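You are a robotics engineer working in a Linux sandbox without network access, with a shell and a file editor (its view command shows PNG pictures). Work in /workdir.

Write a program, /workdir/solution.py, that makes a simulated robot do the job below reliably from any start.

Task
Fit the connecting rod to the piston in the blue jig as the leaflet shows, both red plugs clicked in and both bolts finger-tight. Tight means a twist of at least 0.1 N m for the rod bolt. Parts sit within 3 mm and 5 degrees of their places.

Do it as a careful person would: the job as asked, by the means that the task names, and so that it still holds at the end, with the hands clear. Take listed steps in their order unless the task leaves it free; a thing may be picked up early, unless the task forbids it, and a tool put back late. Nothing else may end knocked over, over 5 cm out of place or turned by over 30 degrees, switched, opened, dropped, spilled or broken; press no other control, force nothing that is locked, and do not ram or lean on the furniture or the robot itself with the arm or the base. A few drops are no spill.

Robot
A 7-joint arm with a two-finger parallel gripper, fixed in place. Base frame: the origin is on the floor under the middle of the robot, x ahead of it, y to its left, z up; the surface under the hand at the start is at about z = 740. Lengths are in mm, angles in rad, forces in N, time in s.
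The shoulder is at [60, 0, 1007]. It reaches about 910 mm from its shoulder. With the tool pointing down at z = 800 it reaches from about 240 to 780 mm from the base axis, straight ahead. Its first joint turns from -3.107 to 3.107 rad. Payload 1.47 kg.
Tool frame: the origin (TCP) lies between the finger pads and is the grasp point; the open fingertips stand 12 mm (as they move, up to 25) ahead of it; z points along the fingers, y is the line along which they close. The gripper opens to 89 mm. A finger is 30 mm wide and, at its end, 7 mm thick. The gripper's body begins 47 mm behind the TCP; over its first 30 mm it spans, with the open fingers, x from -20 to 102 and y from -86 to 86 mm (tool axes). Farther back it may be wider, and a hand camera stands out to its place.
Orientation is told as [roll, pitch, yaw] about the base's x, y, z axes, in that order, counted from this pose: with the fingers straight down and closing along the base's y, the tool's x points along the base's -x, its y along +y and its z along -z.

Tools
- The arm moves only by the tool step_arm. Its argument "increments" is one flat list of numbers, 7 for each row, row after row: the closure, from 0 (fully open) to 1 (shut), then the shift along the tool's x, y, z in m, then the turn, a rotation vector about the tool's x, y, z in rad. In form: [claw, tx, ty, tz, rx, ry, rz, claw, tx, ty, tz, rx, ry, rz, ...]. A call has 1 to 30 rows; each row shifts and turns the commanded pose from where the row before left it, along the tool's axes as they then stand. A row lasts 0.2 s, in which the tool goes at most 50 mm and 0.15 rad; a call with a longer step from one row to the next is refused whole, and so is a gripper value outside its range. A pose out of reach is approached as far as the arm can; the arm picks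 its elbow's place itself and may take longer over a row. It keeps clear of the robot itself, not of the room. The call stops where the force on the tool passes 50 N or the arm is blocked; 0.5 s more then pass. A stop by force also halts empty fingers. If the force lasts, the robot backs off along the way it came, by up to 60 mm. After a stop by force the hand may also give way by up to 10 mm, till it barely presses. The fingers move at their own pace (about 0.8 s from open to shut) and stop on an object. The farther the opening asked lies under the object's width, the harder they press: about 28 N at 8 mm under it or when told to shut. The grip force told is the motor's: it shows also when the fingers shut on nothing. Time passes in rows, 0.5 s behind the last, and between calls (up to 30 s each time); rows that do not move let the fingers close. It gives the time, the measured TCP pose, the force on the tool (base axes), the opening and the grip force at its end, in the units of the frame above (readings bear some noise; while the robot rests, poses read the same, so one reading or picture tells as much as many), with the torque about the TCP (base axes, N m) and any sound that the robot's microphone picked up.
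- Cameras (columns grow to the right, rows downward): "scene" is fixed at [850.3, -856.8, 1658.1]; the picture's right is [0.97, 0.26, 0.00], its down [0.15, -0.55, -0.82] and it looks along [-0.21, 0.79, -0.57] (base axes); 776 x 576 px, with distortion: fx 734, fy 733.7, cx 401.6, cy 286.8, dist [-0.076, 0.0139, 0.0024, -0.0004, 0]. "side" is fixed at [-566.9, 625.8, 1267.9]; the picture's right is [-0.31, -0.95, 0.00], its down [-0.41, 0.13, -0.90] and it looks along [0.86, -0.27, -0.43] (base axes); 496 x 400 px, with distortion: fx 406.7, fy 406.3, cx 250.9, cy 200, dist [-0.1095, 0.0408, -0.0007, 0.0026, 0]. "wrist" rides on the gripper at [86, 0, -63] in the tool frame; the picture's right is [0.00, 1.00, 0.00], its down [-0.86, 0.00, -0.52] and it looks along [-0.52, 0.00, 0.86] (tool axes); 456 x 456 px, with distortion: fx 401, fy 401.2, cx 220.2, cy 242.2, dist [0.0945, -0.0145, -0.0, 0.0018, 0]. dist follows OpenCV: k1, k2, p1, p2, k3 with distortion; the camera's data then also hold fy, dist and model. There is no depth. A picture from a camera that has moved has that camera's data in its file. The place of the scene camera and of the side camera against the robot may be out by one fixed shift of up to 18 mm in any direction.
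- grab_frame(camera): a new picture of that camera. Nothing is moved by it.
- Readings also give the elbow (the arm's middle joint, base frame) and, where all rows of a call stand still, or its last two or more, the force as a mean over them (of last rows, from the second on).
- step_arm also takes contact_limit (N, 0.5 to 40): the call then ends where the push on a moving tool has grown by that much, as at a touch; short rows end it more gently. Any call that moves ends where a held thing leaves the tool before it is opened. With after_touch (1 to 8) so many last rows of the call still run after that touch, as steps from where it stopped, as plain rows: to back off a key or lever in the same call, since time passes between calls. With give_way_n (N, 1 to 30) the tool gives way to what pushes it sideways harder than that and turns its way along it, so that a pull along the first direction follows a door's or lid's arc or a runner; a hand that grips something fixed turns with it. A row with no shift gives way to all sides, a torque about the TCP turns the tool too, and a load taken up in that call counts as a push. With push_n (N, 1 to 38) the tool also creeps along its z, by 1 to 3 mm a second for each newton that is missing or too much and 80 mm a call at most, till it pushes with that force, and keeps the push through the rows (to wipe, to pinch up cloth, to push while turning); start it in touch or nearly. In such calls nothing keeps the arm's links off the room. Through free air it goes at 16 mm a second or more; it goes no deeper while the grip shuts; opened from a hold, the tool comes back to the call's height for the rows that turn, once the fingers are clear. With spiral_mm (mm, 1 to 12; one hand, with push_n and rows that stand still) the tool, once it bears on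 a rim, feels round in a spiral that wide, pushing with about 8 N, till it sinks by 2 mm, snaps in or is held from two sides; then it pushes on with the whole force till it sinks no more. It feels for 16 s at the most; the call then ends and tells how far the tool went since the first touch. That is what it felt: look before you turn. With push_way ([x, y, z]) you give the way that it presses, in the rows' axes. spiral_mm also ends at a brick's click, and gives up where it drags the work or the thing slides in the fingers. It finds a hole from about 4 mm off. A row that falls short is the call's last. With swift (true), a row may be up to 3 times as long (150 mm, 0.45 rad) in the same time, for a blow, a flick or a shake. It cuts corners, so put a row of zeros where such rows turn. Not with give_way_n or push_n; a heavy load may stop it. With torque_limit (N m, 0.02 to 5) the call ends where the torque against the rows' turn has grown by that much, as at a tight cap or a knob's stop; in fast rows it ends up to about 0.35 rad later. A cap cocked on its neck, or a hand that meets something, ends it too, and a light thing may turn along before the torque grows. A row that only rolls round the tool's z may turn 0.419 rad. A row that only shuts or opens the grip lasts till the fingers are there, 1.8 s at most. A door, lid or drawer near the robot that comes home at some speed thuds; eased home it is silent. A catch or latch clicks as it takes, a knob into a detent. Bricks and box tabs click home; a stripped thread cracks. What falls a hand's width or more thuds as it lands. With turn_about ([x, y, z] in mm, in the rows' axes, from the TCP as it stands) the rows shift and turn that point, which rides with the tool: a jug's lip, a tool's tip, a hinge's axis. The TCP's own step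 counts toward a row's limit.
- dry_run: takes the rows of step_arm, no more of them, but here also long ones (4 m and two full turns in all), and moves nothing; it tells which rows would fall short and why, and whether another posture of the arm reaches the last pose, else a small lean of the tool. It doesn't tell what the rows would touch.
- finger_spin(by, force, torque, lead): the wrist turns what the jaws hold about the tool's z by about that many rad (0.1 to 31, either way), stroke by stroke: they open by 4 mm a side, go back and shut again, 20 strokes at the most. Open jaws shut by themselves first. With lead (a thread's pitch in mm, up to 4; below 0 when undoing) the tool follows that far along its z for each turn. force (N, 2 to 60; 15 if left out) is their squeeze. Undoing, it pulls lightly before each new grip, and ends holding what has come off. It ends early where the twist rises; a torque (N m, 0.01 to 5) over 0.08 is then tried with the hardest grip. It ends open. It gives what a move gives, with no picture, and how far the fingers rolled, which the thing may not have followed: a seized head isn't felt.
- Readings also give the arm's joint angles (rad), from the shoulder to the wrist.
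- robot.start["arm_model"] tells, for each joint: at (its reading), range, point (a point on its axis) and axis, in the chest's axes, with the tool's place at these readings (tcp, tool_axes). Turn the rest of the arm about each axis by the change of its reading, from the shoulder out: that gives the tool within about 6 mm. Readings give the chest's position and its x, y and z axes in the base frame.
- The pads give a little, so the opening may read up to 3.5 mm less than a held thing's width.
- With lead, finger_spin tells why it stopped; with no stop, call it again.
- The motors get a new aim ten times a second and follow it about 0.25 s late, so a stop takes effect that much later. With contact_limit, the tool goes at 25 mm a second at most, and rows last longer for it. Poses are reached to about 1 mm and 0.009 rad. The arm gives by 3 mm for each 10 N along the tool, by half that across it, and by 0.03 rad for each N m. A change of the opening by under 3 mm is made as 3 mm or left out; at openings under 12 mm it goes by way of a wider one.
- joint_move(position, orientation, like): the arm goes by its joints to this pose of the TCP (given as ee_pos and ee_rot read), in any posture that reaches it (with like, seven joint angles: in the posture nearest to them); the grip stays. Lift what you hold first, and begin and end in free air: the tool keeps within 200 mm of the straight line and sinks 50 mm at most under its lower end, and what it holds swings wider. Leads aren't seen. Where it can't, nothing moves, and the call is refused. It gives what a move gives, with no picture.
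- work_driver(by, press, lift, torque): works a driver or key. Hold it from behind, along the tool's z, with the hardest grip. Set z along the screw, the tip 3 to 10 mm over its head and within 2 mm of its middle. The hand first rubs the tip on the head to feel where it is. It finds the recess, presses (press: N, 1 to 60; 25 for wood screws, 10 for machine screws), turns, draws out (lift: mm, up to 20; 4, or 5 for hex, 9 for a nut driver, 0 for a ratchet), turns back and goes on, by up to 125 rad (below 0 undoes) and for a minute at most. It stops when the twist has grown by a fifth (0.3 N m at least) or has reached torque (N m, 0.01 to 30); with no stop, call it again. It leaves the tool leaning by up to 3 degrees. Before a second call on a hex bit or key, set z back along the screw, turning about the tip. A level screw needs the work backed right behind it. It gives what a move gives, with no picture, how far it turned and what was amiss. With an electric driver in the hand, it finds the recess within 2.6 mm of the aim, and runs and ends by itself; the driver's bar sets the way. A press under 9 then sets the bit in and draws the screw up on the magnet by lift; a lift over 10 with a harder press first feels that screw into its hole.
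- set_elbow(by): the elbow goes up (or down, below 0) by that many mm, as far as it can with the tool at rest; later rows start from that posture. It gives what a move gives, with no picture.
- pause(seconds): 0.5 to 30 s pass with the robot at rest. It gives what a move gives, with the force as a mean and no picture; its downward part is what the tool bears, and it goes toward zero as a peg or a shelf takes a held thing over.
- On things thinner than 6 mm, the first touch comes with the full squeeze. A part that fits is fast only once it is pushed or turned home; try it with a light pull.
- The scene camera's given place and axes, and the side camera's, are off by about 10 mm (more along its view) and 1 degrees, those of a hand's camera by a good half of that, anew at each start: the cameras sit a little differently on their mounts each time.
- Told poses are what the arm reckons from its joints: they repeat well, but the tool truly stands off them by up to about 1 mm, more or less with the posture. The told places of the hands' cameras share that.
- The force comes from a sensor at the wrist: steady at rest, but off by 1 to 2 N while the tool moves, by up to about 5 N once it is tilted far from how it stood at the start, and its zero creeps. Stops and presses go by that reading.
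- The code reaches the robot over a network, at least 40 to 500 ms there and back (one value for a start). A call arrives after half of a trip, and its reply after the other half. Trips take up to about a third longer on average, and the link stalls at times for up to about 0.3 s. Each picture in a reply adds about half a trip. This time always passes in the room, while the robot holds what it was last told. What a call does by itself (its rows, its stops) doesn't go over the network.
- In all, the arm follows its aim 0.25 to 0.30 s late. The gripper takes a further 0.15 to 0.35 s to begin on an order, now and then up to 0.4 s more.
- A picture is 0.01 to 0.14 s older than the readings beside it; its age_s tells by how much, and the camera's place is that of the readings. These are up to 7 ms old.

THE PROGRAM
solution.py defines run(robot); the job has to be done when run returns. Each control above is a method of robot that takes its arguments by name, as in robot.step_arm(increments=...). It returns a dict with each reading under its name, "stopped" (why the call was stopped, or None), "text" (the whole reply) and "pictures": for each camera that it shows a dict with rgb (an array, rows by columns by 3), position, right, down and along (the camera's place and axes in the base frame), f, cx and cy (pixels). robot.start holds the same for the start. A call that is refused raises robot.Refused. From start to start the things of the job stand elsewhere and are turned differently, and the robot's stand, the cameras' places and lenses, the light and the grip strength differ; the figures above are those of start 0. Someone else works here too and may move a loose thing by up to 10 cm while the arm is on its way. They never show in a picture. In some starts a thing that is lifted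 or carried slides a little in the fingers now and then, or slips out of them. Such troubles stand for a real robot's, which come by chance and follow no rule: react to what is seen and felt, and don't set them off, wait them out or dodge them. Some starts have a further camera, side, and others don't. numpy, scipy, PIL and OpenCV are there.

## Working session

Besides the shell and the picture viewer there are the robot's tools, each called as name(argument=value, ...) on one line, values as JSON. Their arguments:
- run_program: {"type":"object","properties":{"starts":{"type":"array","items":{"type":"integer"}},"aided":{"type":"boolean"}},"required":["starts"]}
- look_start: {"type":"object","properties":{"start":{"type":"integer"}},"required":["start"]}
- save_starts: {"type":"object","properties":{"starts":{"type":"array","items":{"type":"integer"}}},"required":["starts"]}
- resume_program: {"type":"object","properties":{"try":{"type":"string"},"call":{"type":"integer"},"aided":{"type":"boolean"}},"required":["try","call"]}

Start 0 reads:
clock: 0.0
ee_pos: [147.9, 436.2, 1157.2]
ee_rot: [0.0, 0.0, 0.002]
contact_force: [0.0, 0.0, 0.0]
moment: [0.0, 0.0, 0.0]
opening: 88.8
grip_force: 0.0
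joint angles: [1.347, -0.068, 0.023, 1.569, 0.002, 1.639, -1.772]
elbow: [66.1, 31.9, 1303.1]
chest position: [-0.0, -0.1, 1007.0]
chest axes: [[1.0, 0.0, 0.0], [0.0, 1.0, 0.0], [0.0, 0.0, 1.0]]
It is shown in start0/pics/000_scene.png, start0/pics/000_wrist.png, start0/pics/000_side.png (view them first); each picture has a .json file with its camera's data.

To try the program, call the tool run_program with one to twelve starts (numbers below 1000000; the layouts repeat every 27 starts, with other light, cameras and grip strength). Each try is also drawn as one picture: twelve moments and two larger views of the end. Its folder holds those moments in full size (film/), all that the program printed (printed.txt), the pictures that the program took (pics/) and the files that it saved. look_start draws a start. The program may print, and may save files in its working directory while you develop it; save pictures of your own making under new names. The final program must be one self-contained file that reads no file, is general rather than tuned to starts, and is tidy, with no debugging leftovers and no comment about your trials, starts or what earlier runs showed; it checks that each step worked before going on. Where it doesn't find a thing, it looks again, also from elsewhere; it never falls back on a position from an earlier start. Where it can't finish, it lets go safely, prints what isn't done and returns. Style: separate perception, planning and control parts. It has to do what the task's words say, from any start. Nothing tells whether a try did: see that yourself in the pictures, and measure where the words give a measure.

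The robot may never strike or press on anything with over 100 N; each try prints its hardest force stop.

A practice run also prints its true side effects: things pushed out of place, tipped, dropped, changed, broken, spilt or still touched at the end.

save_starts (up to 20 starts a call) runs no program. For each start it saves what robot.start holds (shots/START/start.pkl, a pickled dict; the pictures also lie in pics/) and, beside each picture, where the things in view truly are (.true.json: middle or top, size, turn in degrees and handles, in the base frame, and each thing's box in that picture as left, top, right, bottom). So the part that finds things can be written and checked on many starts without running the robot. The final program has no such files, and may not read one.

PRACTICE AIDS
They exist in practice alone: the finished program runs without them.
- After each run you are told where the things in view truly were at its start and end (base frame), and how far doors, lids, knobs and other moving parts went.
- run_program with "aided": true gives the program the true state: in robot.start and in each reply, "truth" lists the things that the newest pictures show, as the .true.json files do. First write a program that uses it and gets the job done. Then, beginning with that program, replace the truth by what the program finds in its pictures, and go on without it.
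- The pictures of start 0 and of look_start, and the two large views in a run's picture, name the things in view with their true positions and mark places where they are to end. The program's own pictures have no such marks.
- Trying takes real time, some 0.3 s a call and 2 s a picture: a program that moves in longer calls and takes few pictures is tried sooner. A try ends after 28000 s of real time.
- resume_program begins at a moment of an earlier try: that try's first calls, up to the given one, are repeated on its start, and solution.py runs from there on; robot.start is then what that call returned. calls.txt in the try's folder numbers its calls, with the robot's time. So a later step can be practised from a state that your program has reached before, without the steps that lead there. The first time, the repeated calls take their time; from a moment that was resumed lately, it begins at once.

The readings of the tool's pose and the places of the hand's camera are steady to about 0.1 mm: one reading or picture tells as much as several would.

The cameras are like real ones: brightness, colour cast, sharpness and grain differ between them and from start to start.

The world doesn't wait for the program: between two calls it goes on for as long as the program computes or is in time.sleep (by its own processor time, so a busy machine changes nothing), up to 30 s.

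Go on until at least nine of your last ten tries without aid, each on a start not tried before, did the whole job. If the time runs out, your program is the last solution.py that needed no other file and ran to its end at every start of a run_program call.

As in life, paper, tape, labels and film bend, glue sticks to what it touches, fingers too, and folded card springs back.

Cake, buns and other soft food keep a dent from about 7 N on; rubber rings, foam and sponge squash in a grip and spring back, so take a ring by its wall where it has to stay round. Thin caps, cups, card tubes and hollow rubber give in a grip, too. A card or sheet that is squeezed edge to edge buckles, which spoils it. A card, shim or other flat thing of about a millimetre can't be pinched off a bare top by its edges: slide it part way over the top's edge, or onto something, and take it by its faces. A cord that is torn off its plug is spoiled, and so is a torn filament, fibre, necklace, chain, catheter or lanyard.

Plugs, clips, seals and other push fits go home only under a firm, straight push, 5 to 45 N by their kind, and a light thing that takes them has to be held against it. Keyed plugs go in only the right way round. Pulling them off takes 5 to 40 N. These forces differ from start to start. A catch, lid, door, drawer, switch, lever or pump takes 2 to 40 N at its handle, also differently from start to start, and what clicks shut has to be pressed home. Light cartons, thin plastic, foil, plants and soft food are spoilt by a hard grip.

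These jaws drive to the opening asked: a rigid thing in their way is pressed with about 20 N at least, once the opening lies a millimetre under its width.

```bash
cd /workdir; ls -laR . | head -50; cat start0/pics/*.json; nproc; free -g; python3 -c "import cv2,numpy,scipy;print(cv2.__version__,numpy.__version__,scipy.__version__)"
```

```text
.:
total 16
drwxr-xr-x  4 agent agent 4096 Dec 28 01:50 .
drwxr-xr-x 22 root  root  4096 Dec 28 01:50 ..
drwxr-xr-x  2 agent agent 4096 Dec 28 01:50 pics
drwxr-xr-x  3 agent agent 4096 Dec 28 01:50 start0

./pics:
total 8
drwxr-xr-x 2 agent agent 4096 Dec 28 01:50 .
drwxr-xr-x 4 agent agent 4096 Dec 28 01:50 ..

./start0:
total 12
drwxr-xr-x 3 agent agent 4096 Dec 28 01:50 .
drwxr-xr-x 4 agent agent 4096 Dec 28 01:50 ..
drwxr-xr-x 2 agent agent 4096 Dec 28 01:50 pics

./start0/pics:
total 1172
drwxr-xr-x 2 agent agent   4096 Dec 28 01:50 .
drwxr-xr-x 3 agent agent   4096 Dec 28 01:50 ..
-rw-r--r-- 1 agent agent    274 Jan  1  1970 000_scene.json
-rw-r--r-- 1 agent agent 527393 Jan  1  1970 000_scene.png
-rw-r--r-- 1 agent agent    277 Jan  1  1970 000_side.json
-rw-r--r-- 1 agent agent 312922 Jan  1  1970 000_side.png
-rw-r--r-- 1 agent agent    265 Jan  1  1970 000_wrist.json
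-rw-r--r-- 1 agent agent 332496 Jan  1  1970 000_wrist.png
{"position": [850.3, -856.8, 1658.1], "right": [0.9652, 0.2613, 0.0], "down": [0.1499, -0.5535, -0.8192], "along": [-0.2141, 0.7907, -0.5735], "f": 734.0, "cx": 401.6, "cy": 286.8, "fy": 733.7, "dist": [-0.076, 0.0139, 0.0024, -0.0004, 0], "model": "radial", "age_s": 0.131}{"position": [-566.9, 625.8, 1267.9], "right": [-0.3051, -0.9523, 0.0], "down": [-0.4142, 0.1327, -0.9005], "along": [0.8575, -0.2747, -0.4349], "f": 406.7, "cx": 250.9, "cy": 200.0, "fy": 406.3, "dist": [-0.1095, 0.0408, -0.0007, 0.0026, 0], "model": "radial", "age_s": 0.088}{"position": [61.4, 435.5, 1220.7], "right": [-0.0011, 1.0, 0.0019], "down": [0.8557, -0.0, 0.5174], "along": [0.5174, 0.0023, -0.8557], "f": 401.0, "cx": 220.2, "cy": 242.2, "fy": 401.2, "dist": [0.0945, -0.0145, -0.0, 0.0018, 0], "model": "radial", "age_s": 0.03}2
               total        used        free      shared  buff/cache   available
Mem:               3           0           3           0           0           3
Swap:              0           0           0
4.12.0 2.3.5 1.16.1
```

View /workdir/start0/pics/000_scene.png

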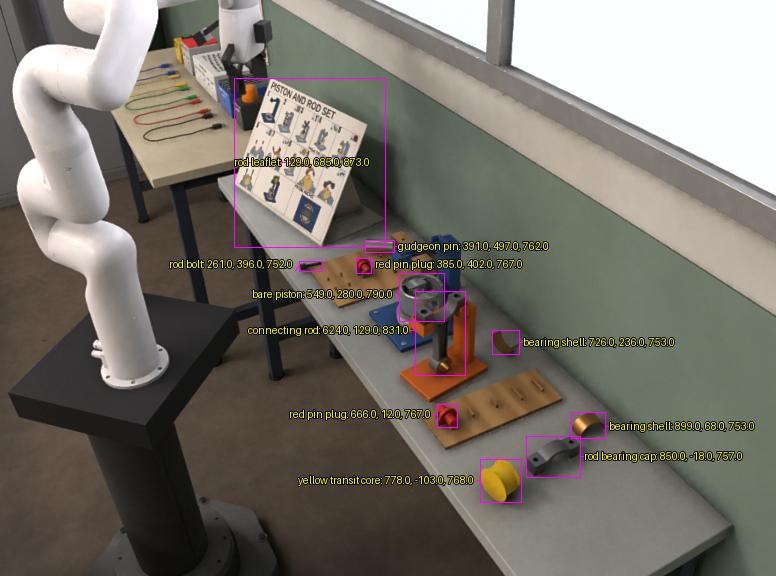

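View /workdir/start0/pics/000_wrist.png

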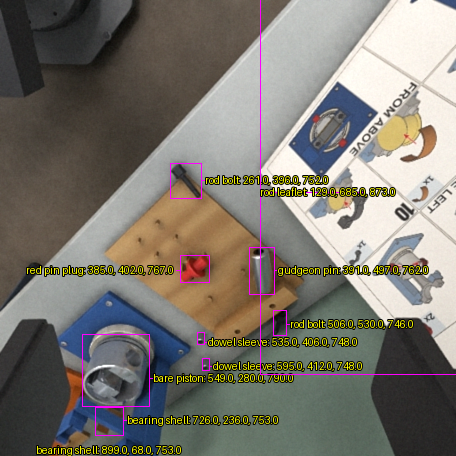

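View /workdir/start0/pics/000_side.png

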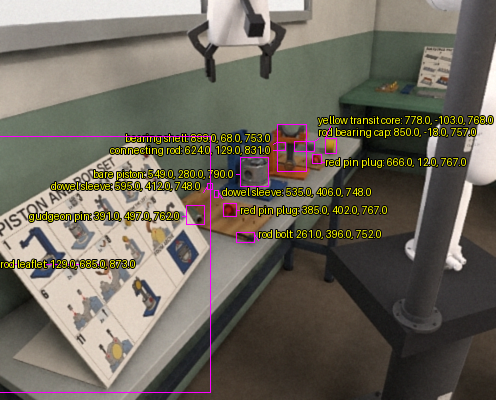

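save_starts(starts=[0,1,2,3,4,5,6,7,8,9,10,11,12,13])

```text
shots/0: start.pkl, pics/000_scene.true.json, pics/000_wrist.true.json, pics/000_side.true.json
shots/1: start.pkl, pics/000_scene.true.json, pics/000_wrist.true.json, pics/000_side.true.json
shots/2: start.pkl, 
shots/3: start.pkl, pics/000_scene.true.json, pics/000_wrist.true.json, pics/000_side.true.json
shots/4: start.pkl, pics/000_scene.true.json, pics/000_wrist.true.json, pics/000_side.true.json
shots/5: start.pkl, pics/000_scene.true.json, pics/000_wrist.true.json, pics/000_side.true.json
shots/6: start.pkl, pics/000_scene.true.json, pics/000_wrist.true.json, pics/000_side.true.json
shots/7: start.pkl, 
shots/8: start.pkl, pics/000_scene.true.json, pics/000_wrist.true.json, pics/000_side.true.json
shots/9: start.pkl, pics/000_scene.true.json, pics/000_wrist.true.json, pics/000_side.true.json
shots/10: start.pkl, 
shots/11: start.pkl, pics/000_scene.true.json, pics/000_wrist.true.json, pics/000_side.true.json
shots/12: start.pkl, 
shots/13: start.pkl, pics/000_scene.true.json, pics/000_wrist.true.json, pics/000_side.true.json
```

look_start(start=1)

```text
clock: 0.0
ee_pos: [470.8, 253.2, 1158.7]
ee_rot: [0.002, 0.0, 0.002]
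contact_force: [0.0, 0.0, 0.0]
moment: [0.0, 0.0, 0.0]
opening: 88.7
grip_force: 0.0
joint angles: [0.372, 0.07, 0.192, 1.407, -0.012, 1.665, -2.581]
elbow: [123.0, 35.0, 1296.0]
chest position: [0.1, 0.1, 1007.0]
chest axes: [[1.0, 0.0004, 0.0], [-0.0004, 1.0, 0.0], [0.0, 0.0, 1.0]]
pictures: runs/002_start1/pics/000_scene.png, runs/002_start1/pics/000_wrist.png, runs/002_start1/pics/000_side.png
```

```bash
cd /workdir; ls -R shots/0 shots/2; cat shots/0/pics/000_scene.true.json; python3 -c "
import pickle
d=pickle.load(open('shots/0/start.pkl','rb'))
for k,v in d.items():
    if k=='pictures':
        for c,p in v.items(): print(c,{a:(b if a!='rgb' else b.shape) for a,b in p.items()})
    else: print(k,repr(v))
"
```

```text
shots/0:
pics
start.pkl

shots/0/pics:
000_scene.json
000_scene.png
000_scene.true.json
000_side.json
000_side.png
000_side.true.json
000_wrist.json
000_wrist.png
000_wrist.true.json

shots/2:
pics
start.pkl

shots/2/pics:
000_scene.json
000_scene.png
000_side.json
000_side.png
000_wrist.json
000_wrist.png
{"time_s": 0.0, "things": [{"name": "connecting rod", "centre": [624.0, 129.0, 831.0], "size": [24.0, 91.0, 154.0], "yaw": -37.0, "tilt": 0, "foot_top_z": [754.0, 908.0], "box": [415, 291, 465, 375]}, {"name": "rod bearing cap", "centre": [850.0, -18.0, 757.0], "size": [24.0, 91.0, 34.0], "yaw": -44.0, "tilt": 0, "foot_top_z": [740.0, 774.0], "box": [526, 436, 580, 477]}, {"name": "bare piston", "centre": [549.0, 280.0, 790.0], "size": [86.0, 86.0, 76.0], "yaw": -45.0, "tilt": 0, "foot_top_z": [752.0, 828.0], "box": [399, 273, 444, 321]}, {"name": "gudgeon pin", "centre": [391.0, 497.0, 762.0], "size": [64.0, 27.0, 27.0], "yaw": 11.0, "tilt": 56, "foot_top_z": [743.0, 780.0], "box": [365, 240, 394, 252]}, {"name": "bearing shell", "centre": [726.0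, 236.0, 753.0], "size": [24.0, 53.0, 26.0], "yaw": 52.0, "tilt": 0, "foot_top_z": [740.0, 766.0], "box": [492, 330, 519, 354]}, {"name": "bearing shell", "centre": [899.0, 68.0, 753.0], "size": [24.0, 53.0, 26.0], "yaw": -49.0, "tilt": 180, "foot_top_z": [740.0, 766.0], "box": [571, 412, 605, 438]}, {"name": "yellow transit core", "centre": [778.0, -103.0, 768.0], "size": [32.0, 56.0, 56.0], "yaw": -125.0, "tilt": 0, "foot_top_z": [740.0, 796.0], "box": [480, 459, 521, 502]}, {"name": "dowel sleeve", "centre": [595.0, 412.0, 748.0], "size": [12.0, 11.0, 16.0], "yaw": -42.0, "tilt": 0, "foot_top_z": [740.0, 756.0]}, {"name": "dowel sleeve", "centre": [535.0, 406.0, 748.0], "size": [12.0, 11.0, 16.0], "yaw": -166.0, "tilt": 0, "foot_top_z": [740.0, 756.0]}, {"name": "red pin plug", "centre": [385.0, 402.0, 767.0], "size": [32.0, 32.0, 46.0], "yaw": 128.0, "tilt": 90, "foot_top_z": [751.0, 783.0], "box": [356, 258, 371, 273]}, {"name": "red pin plug", "centre": [666.0, 12.0, 767.0], "size": [32.0, 32.0, 46.0], "yaw": 127.0, "tilt": 90, "foot_top_z": [751.0, 783.0], "box": [437, 404, 457, 427]}, {"name": "rod bolt", "centre": [506.0, 530.0, 746.0], "size": [17.0, 17.0, 49.0], "yaw": -64.0, "tilt": 83, "foot_top_z": [734.0, 759.0]}, {"name": "rod bolt", "centre": [261.0, 396.0, 752.0], "size": [17.0, 17.0, 49.0], "yaw": 126.0, "tilt": 90, "foot_top_z": [741.0, 762.0], "box": [299, 261, 322, 271]}, {"name": "rod leaflet", "centre": [129.0, 685.0, 873.0], "size": [420.0, 193.0, 265.0], "yaw": -34.0, "tilt": 0, "foot_top_z": [740.0, 1005.0], "box": [234, 78, 385, 247]}]}stopped None
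text 'clock: 0.0\nee_pos: [147.9, 436.2, 1157.2]\nee_rot: [0.0, 0.0, 0.002]\ncontact_force: [0.0, 0.0, 0.0]\nmoment: [0.0, 0.0, 0.0]\nopening: 88.8\ngrip_force: 0.0\njoint angles: [1.347, -0.068, 0.023, 1.569, 0.002, 1.639, -1.772]\nelbow: [66.1, 31.9, 1303.1]\nchest position: [-0.0, -0.1, 1007.0]\nchest axes: [[1.0, 0.0, 0.0], [0.0, 1.0, 0.0], [0.0, 0.0, 1.0]]'
clock 0.0
ee_pos [147.9, 436.2, 1157.2]
ee_rot [0.0, 0.0, 0.002]
contact_force [0.0, 0.0, 0.0]
moment [0.0, 0.0, 0.0]
opening 88.8
grip_force 0.0
joint angles [1.347, -0.068, 0.023, 1.569, 0.002, 1.639, -1.772]
elbow [66.1, 31.9, 1303.1]
chest position [-0.0, -0.1, 1007.0]
chest axes [[1.0, 0.0, 0.0], [0.0, 1.0, 0.0], [0.0, 0.0, 1.0]]
scene {'position': array([ 850.3, -856.8, 1658.1]), 'right': array([0.9652, 0.2613, 0.    ]), 'down': array([ 0.1499, -0.5535, -0.8192]), 'along': array([-0.2141,  0.7907, -0.5735]), 'f': 734.0, 'cx': 401.6, 'cy': 286.8, 'fy': 733.7, 'dist': array([-0.076 ,  0.0139,  0.0024, -0.0004,  0.    ]), 'model': 'radial', 'age_s': 0.131, 'rgb': (576, 776, 3)}
wrist {'position': array([  61.4,  435.5, 1220.7]), 'right': array([-0.0011,  1.    ,  0.0019]), 'down': array([ 0.8557, -0.    ,  0.5174]), 'along': array([ 0.5174,  0.0023, -0.8557]), 'f': 401.0, 'cx': 220.2, 'cy': 242.2, 'fy': 401.2, 'dist': array([ 0.0945, -0.0145, -0.    ,  0.0018,  0.    ]), 'model': 'radial', 'age_s': 0.03, 'rgb': (456, 456, 3)}
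side {'position': array([-566.9,  625.8, 1267.9]), 'right': array([-0.3051, -0.9523,  0.    ]), 'down': array([-0.4142,  0.1327, -0.9005]), 'along': array([ 0.8575, -0.2747, -0.4349]), 'f': 406.7, 'cx': 250.9, 'cy': 200.0, 'fy': 406.3, 'dist': array([-0.1095,  0.0408, -0.0007,  0.0026,  0.    ]), 'model': 'radial', 'age_s': 0.088, 'rgb': (400, 496, 3)}
arm_model {'at': [1.34792, -0.06789, 0.02304, 1.5694, 0.00122, 1.63939, -1.77168], 'range': [[-3.05433, 3.05433], [-2.02458, 2.05949], [-3.05433, 3.05433], [-0.05236, 3.15905], [-3.05433, 3.05433], [-1.65806, 3.10669], [-3.05433, 3.05433]], 'point': [[60.0, 0.0, 0.0], [60.0, 0.0, 0.0], [55.6, -19.4, 292.3], [66.0, 32.0, 295.9], [132.6, 361.6, 396.9], [132.6, 361.6, 396.9], [147.7, 436.2, 299.9]], 'axis': [[0.0, 0.0, 1.0], [-0.9753, 0.221, 0.0], [-0.015, -0.0661, 0.9977], [-0.9801, 0.1985, -0.0016], [0.1979, 0.9778, 0.0692], [-0.9801, 0.1984, -0.0003], [0.0004, 0.0005, -1.0]], 'slides': [False, False, False, False, False, False, False], 'tcp': [147.8, 436.2, 150.1], 'tool_axes': [[-1.0, -0.0013, -0.0004], [-0.0013, 1.0, 0.0005], [0.0004, 0.0005, -1.0]]}
```

View /workdir/runs/002_start1/pics/000_scene.png

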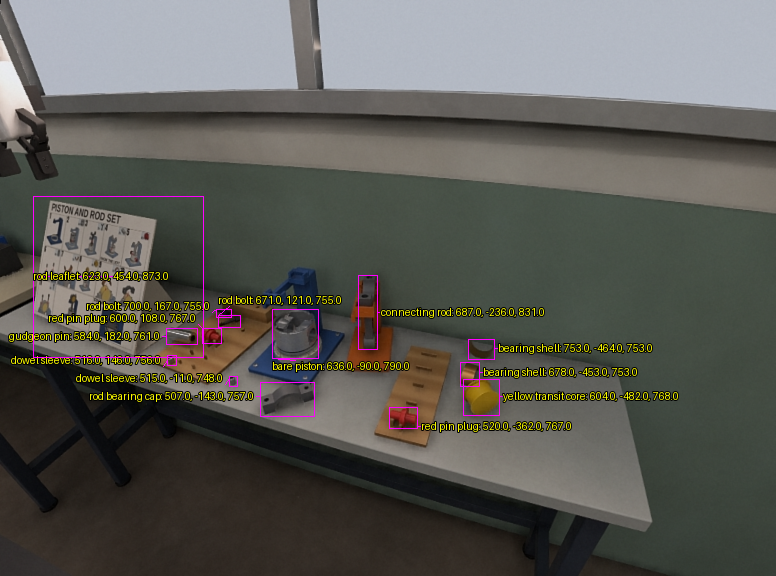

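View /workdir/runs/002_start1/pics/000_wrist.png

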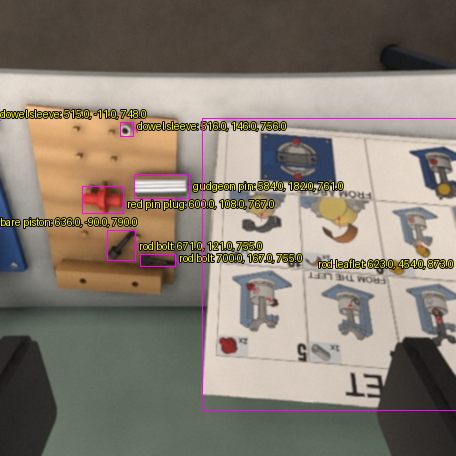

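save_starts(starts=[14,15,16,17,18,19,20,21,22,23,24,25,26])

```text
shots/14: start.pkl, pics/000_scene.true.json, pics/000_wrist.true.json, pics/000_side.true.json
shots/15: start.pkl, pics/000_scene.true.json, pics/000_wrist.true.json, pics/000_side.true.json
shots/16: start.pkl, 
shots/17: start.pkl, 
shots/18: start.pkl, pics/000_scene.true.json, pics/000_wrist.true.json, pics/000_side.true.json
shots/19: start.pkl, pics/000_scene.true.json, pics/000_wrist.true.json, pics/000_side.true.json
shots/20: start.pkl, pics/000_scene.true.json, pics/000_wrist.true.json, pics/000_side.true.json
shots/21: start.pkl, 
shots/22: start.pkl, pics/000_scene.true.json, pics/000_wrist.true.json, pics/000_side.true.json
shots/23: start.pkl, pics/000_scene.true.json, pics/000_wrist.true.json, pics/000_side.true.json
shots/24: start.pkl, pics/000_scene.true.json, pics/000_wrist.true.json, pics/000_side.true.json
shots/25: start.pkl, pics/000_scene.true.json, pics/000_wrist.true.json, pics/000_side.true.json
shots/26: start.pkl, pics/000_scene.true.json, pics/000_wrist.true.json, pics/000_side.true.json
```

```bash
cd /workdir; mkdir -p v; cat > mont.py <<'E'
import sys,cv2,numpy as np
def mont(files,out,cols,w=None,labels=None):
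    ims=[cv2.imread(f) if isinstance(f,str) else f for f in files]
    w=w or max(i.shape[1] for i in ims)
    ims=[cv2.resize(i,(w,int(i.shape[0]*w/i.shape[1])),interpolation=cv2.INTER_AREA if w<i.shape[1] else cv2.INTER_CUBIC) for i in ims]
    h=max(i.shape[0] for i in ims)
    rows=(len(ims)+cols-1)//cols
    M=np.zeros((rows*h,cols*w,3),np.uint8)
    for k,i in enumerate(ims):
        if labels: cv2.putText(i,str(labels[k]),(4,18),0,0.6,(0,255,255),2)
        M[k//cols*h:k//cols*h+i.shape[0],k%cols*w:k%cols*w+w]=i
    cv2.imwrite(out,M)
if __name__=='__main__':
    mont(sys.argv[4:],sys.argv[1],int(sys.argv[2]),int(sys.argv[3]),[f.split('/')[-1][:-4] for f in sys.argv[4:]])
E
python3 -c "
from mont import *
for a,b in ((0,12),(12,27)):
  mont([f'shots/{i}/pics/000_scene.png' for i in range(a,b)],f'v/sc{a}.png',4,500,list(range(a,b)))
"
python3 - <<'E'
import json,glob,pickle
for i in range(27):
    d=pickle.load(open(f'/workdir/shots/{i}/start.pkl','rb'))
    print(i,d['ee_pos'],d['ee_rot'],[ (c,d[c]['rgb'].shape[:2],d[c]['f']) for c in ('scene','side','wrist') if c in d], d['scene']['position'])
E
```

```text
Traceback (most recent call last):
  File "<stdin>", line 4, in <module>
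KeyError: 'scene'
```

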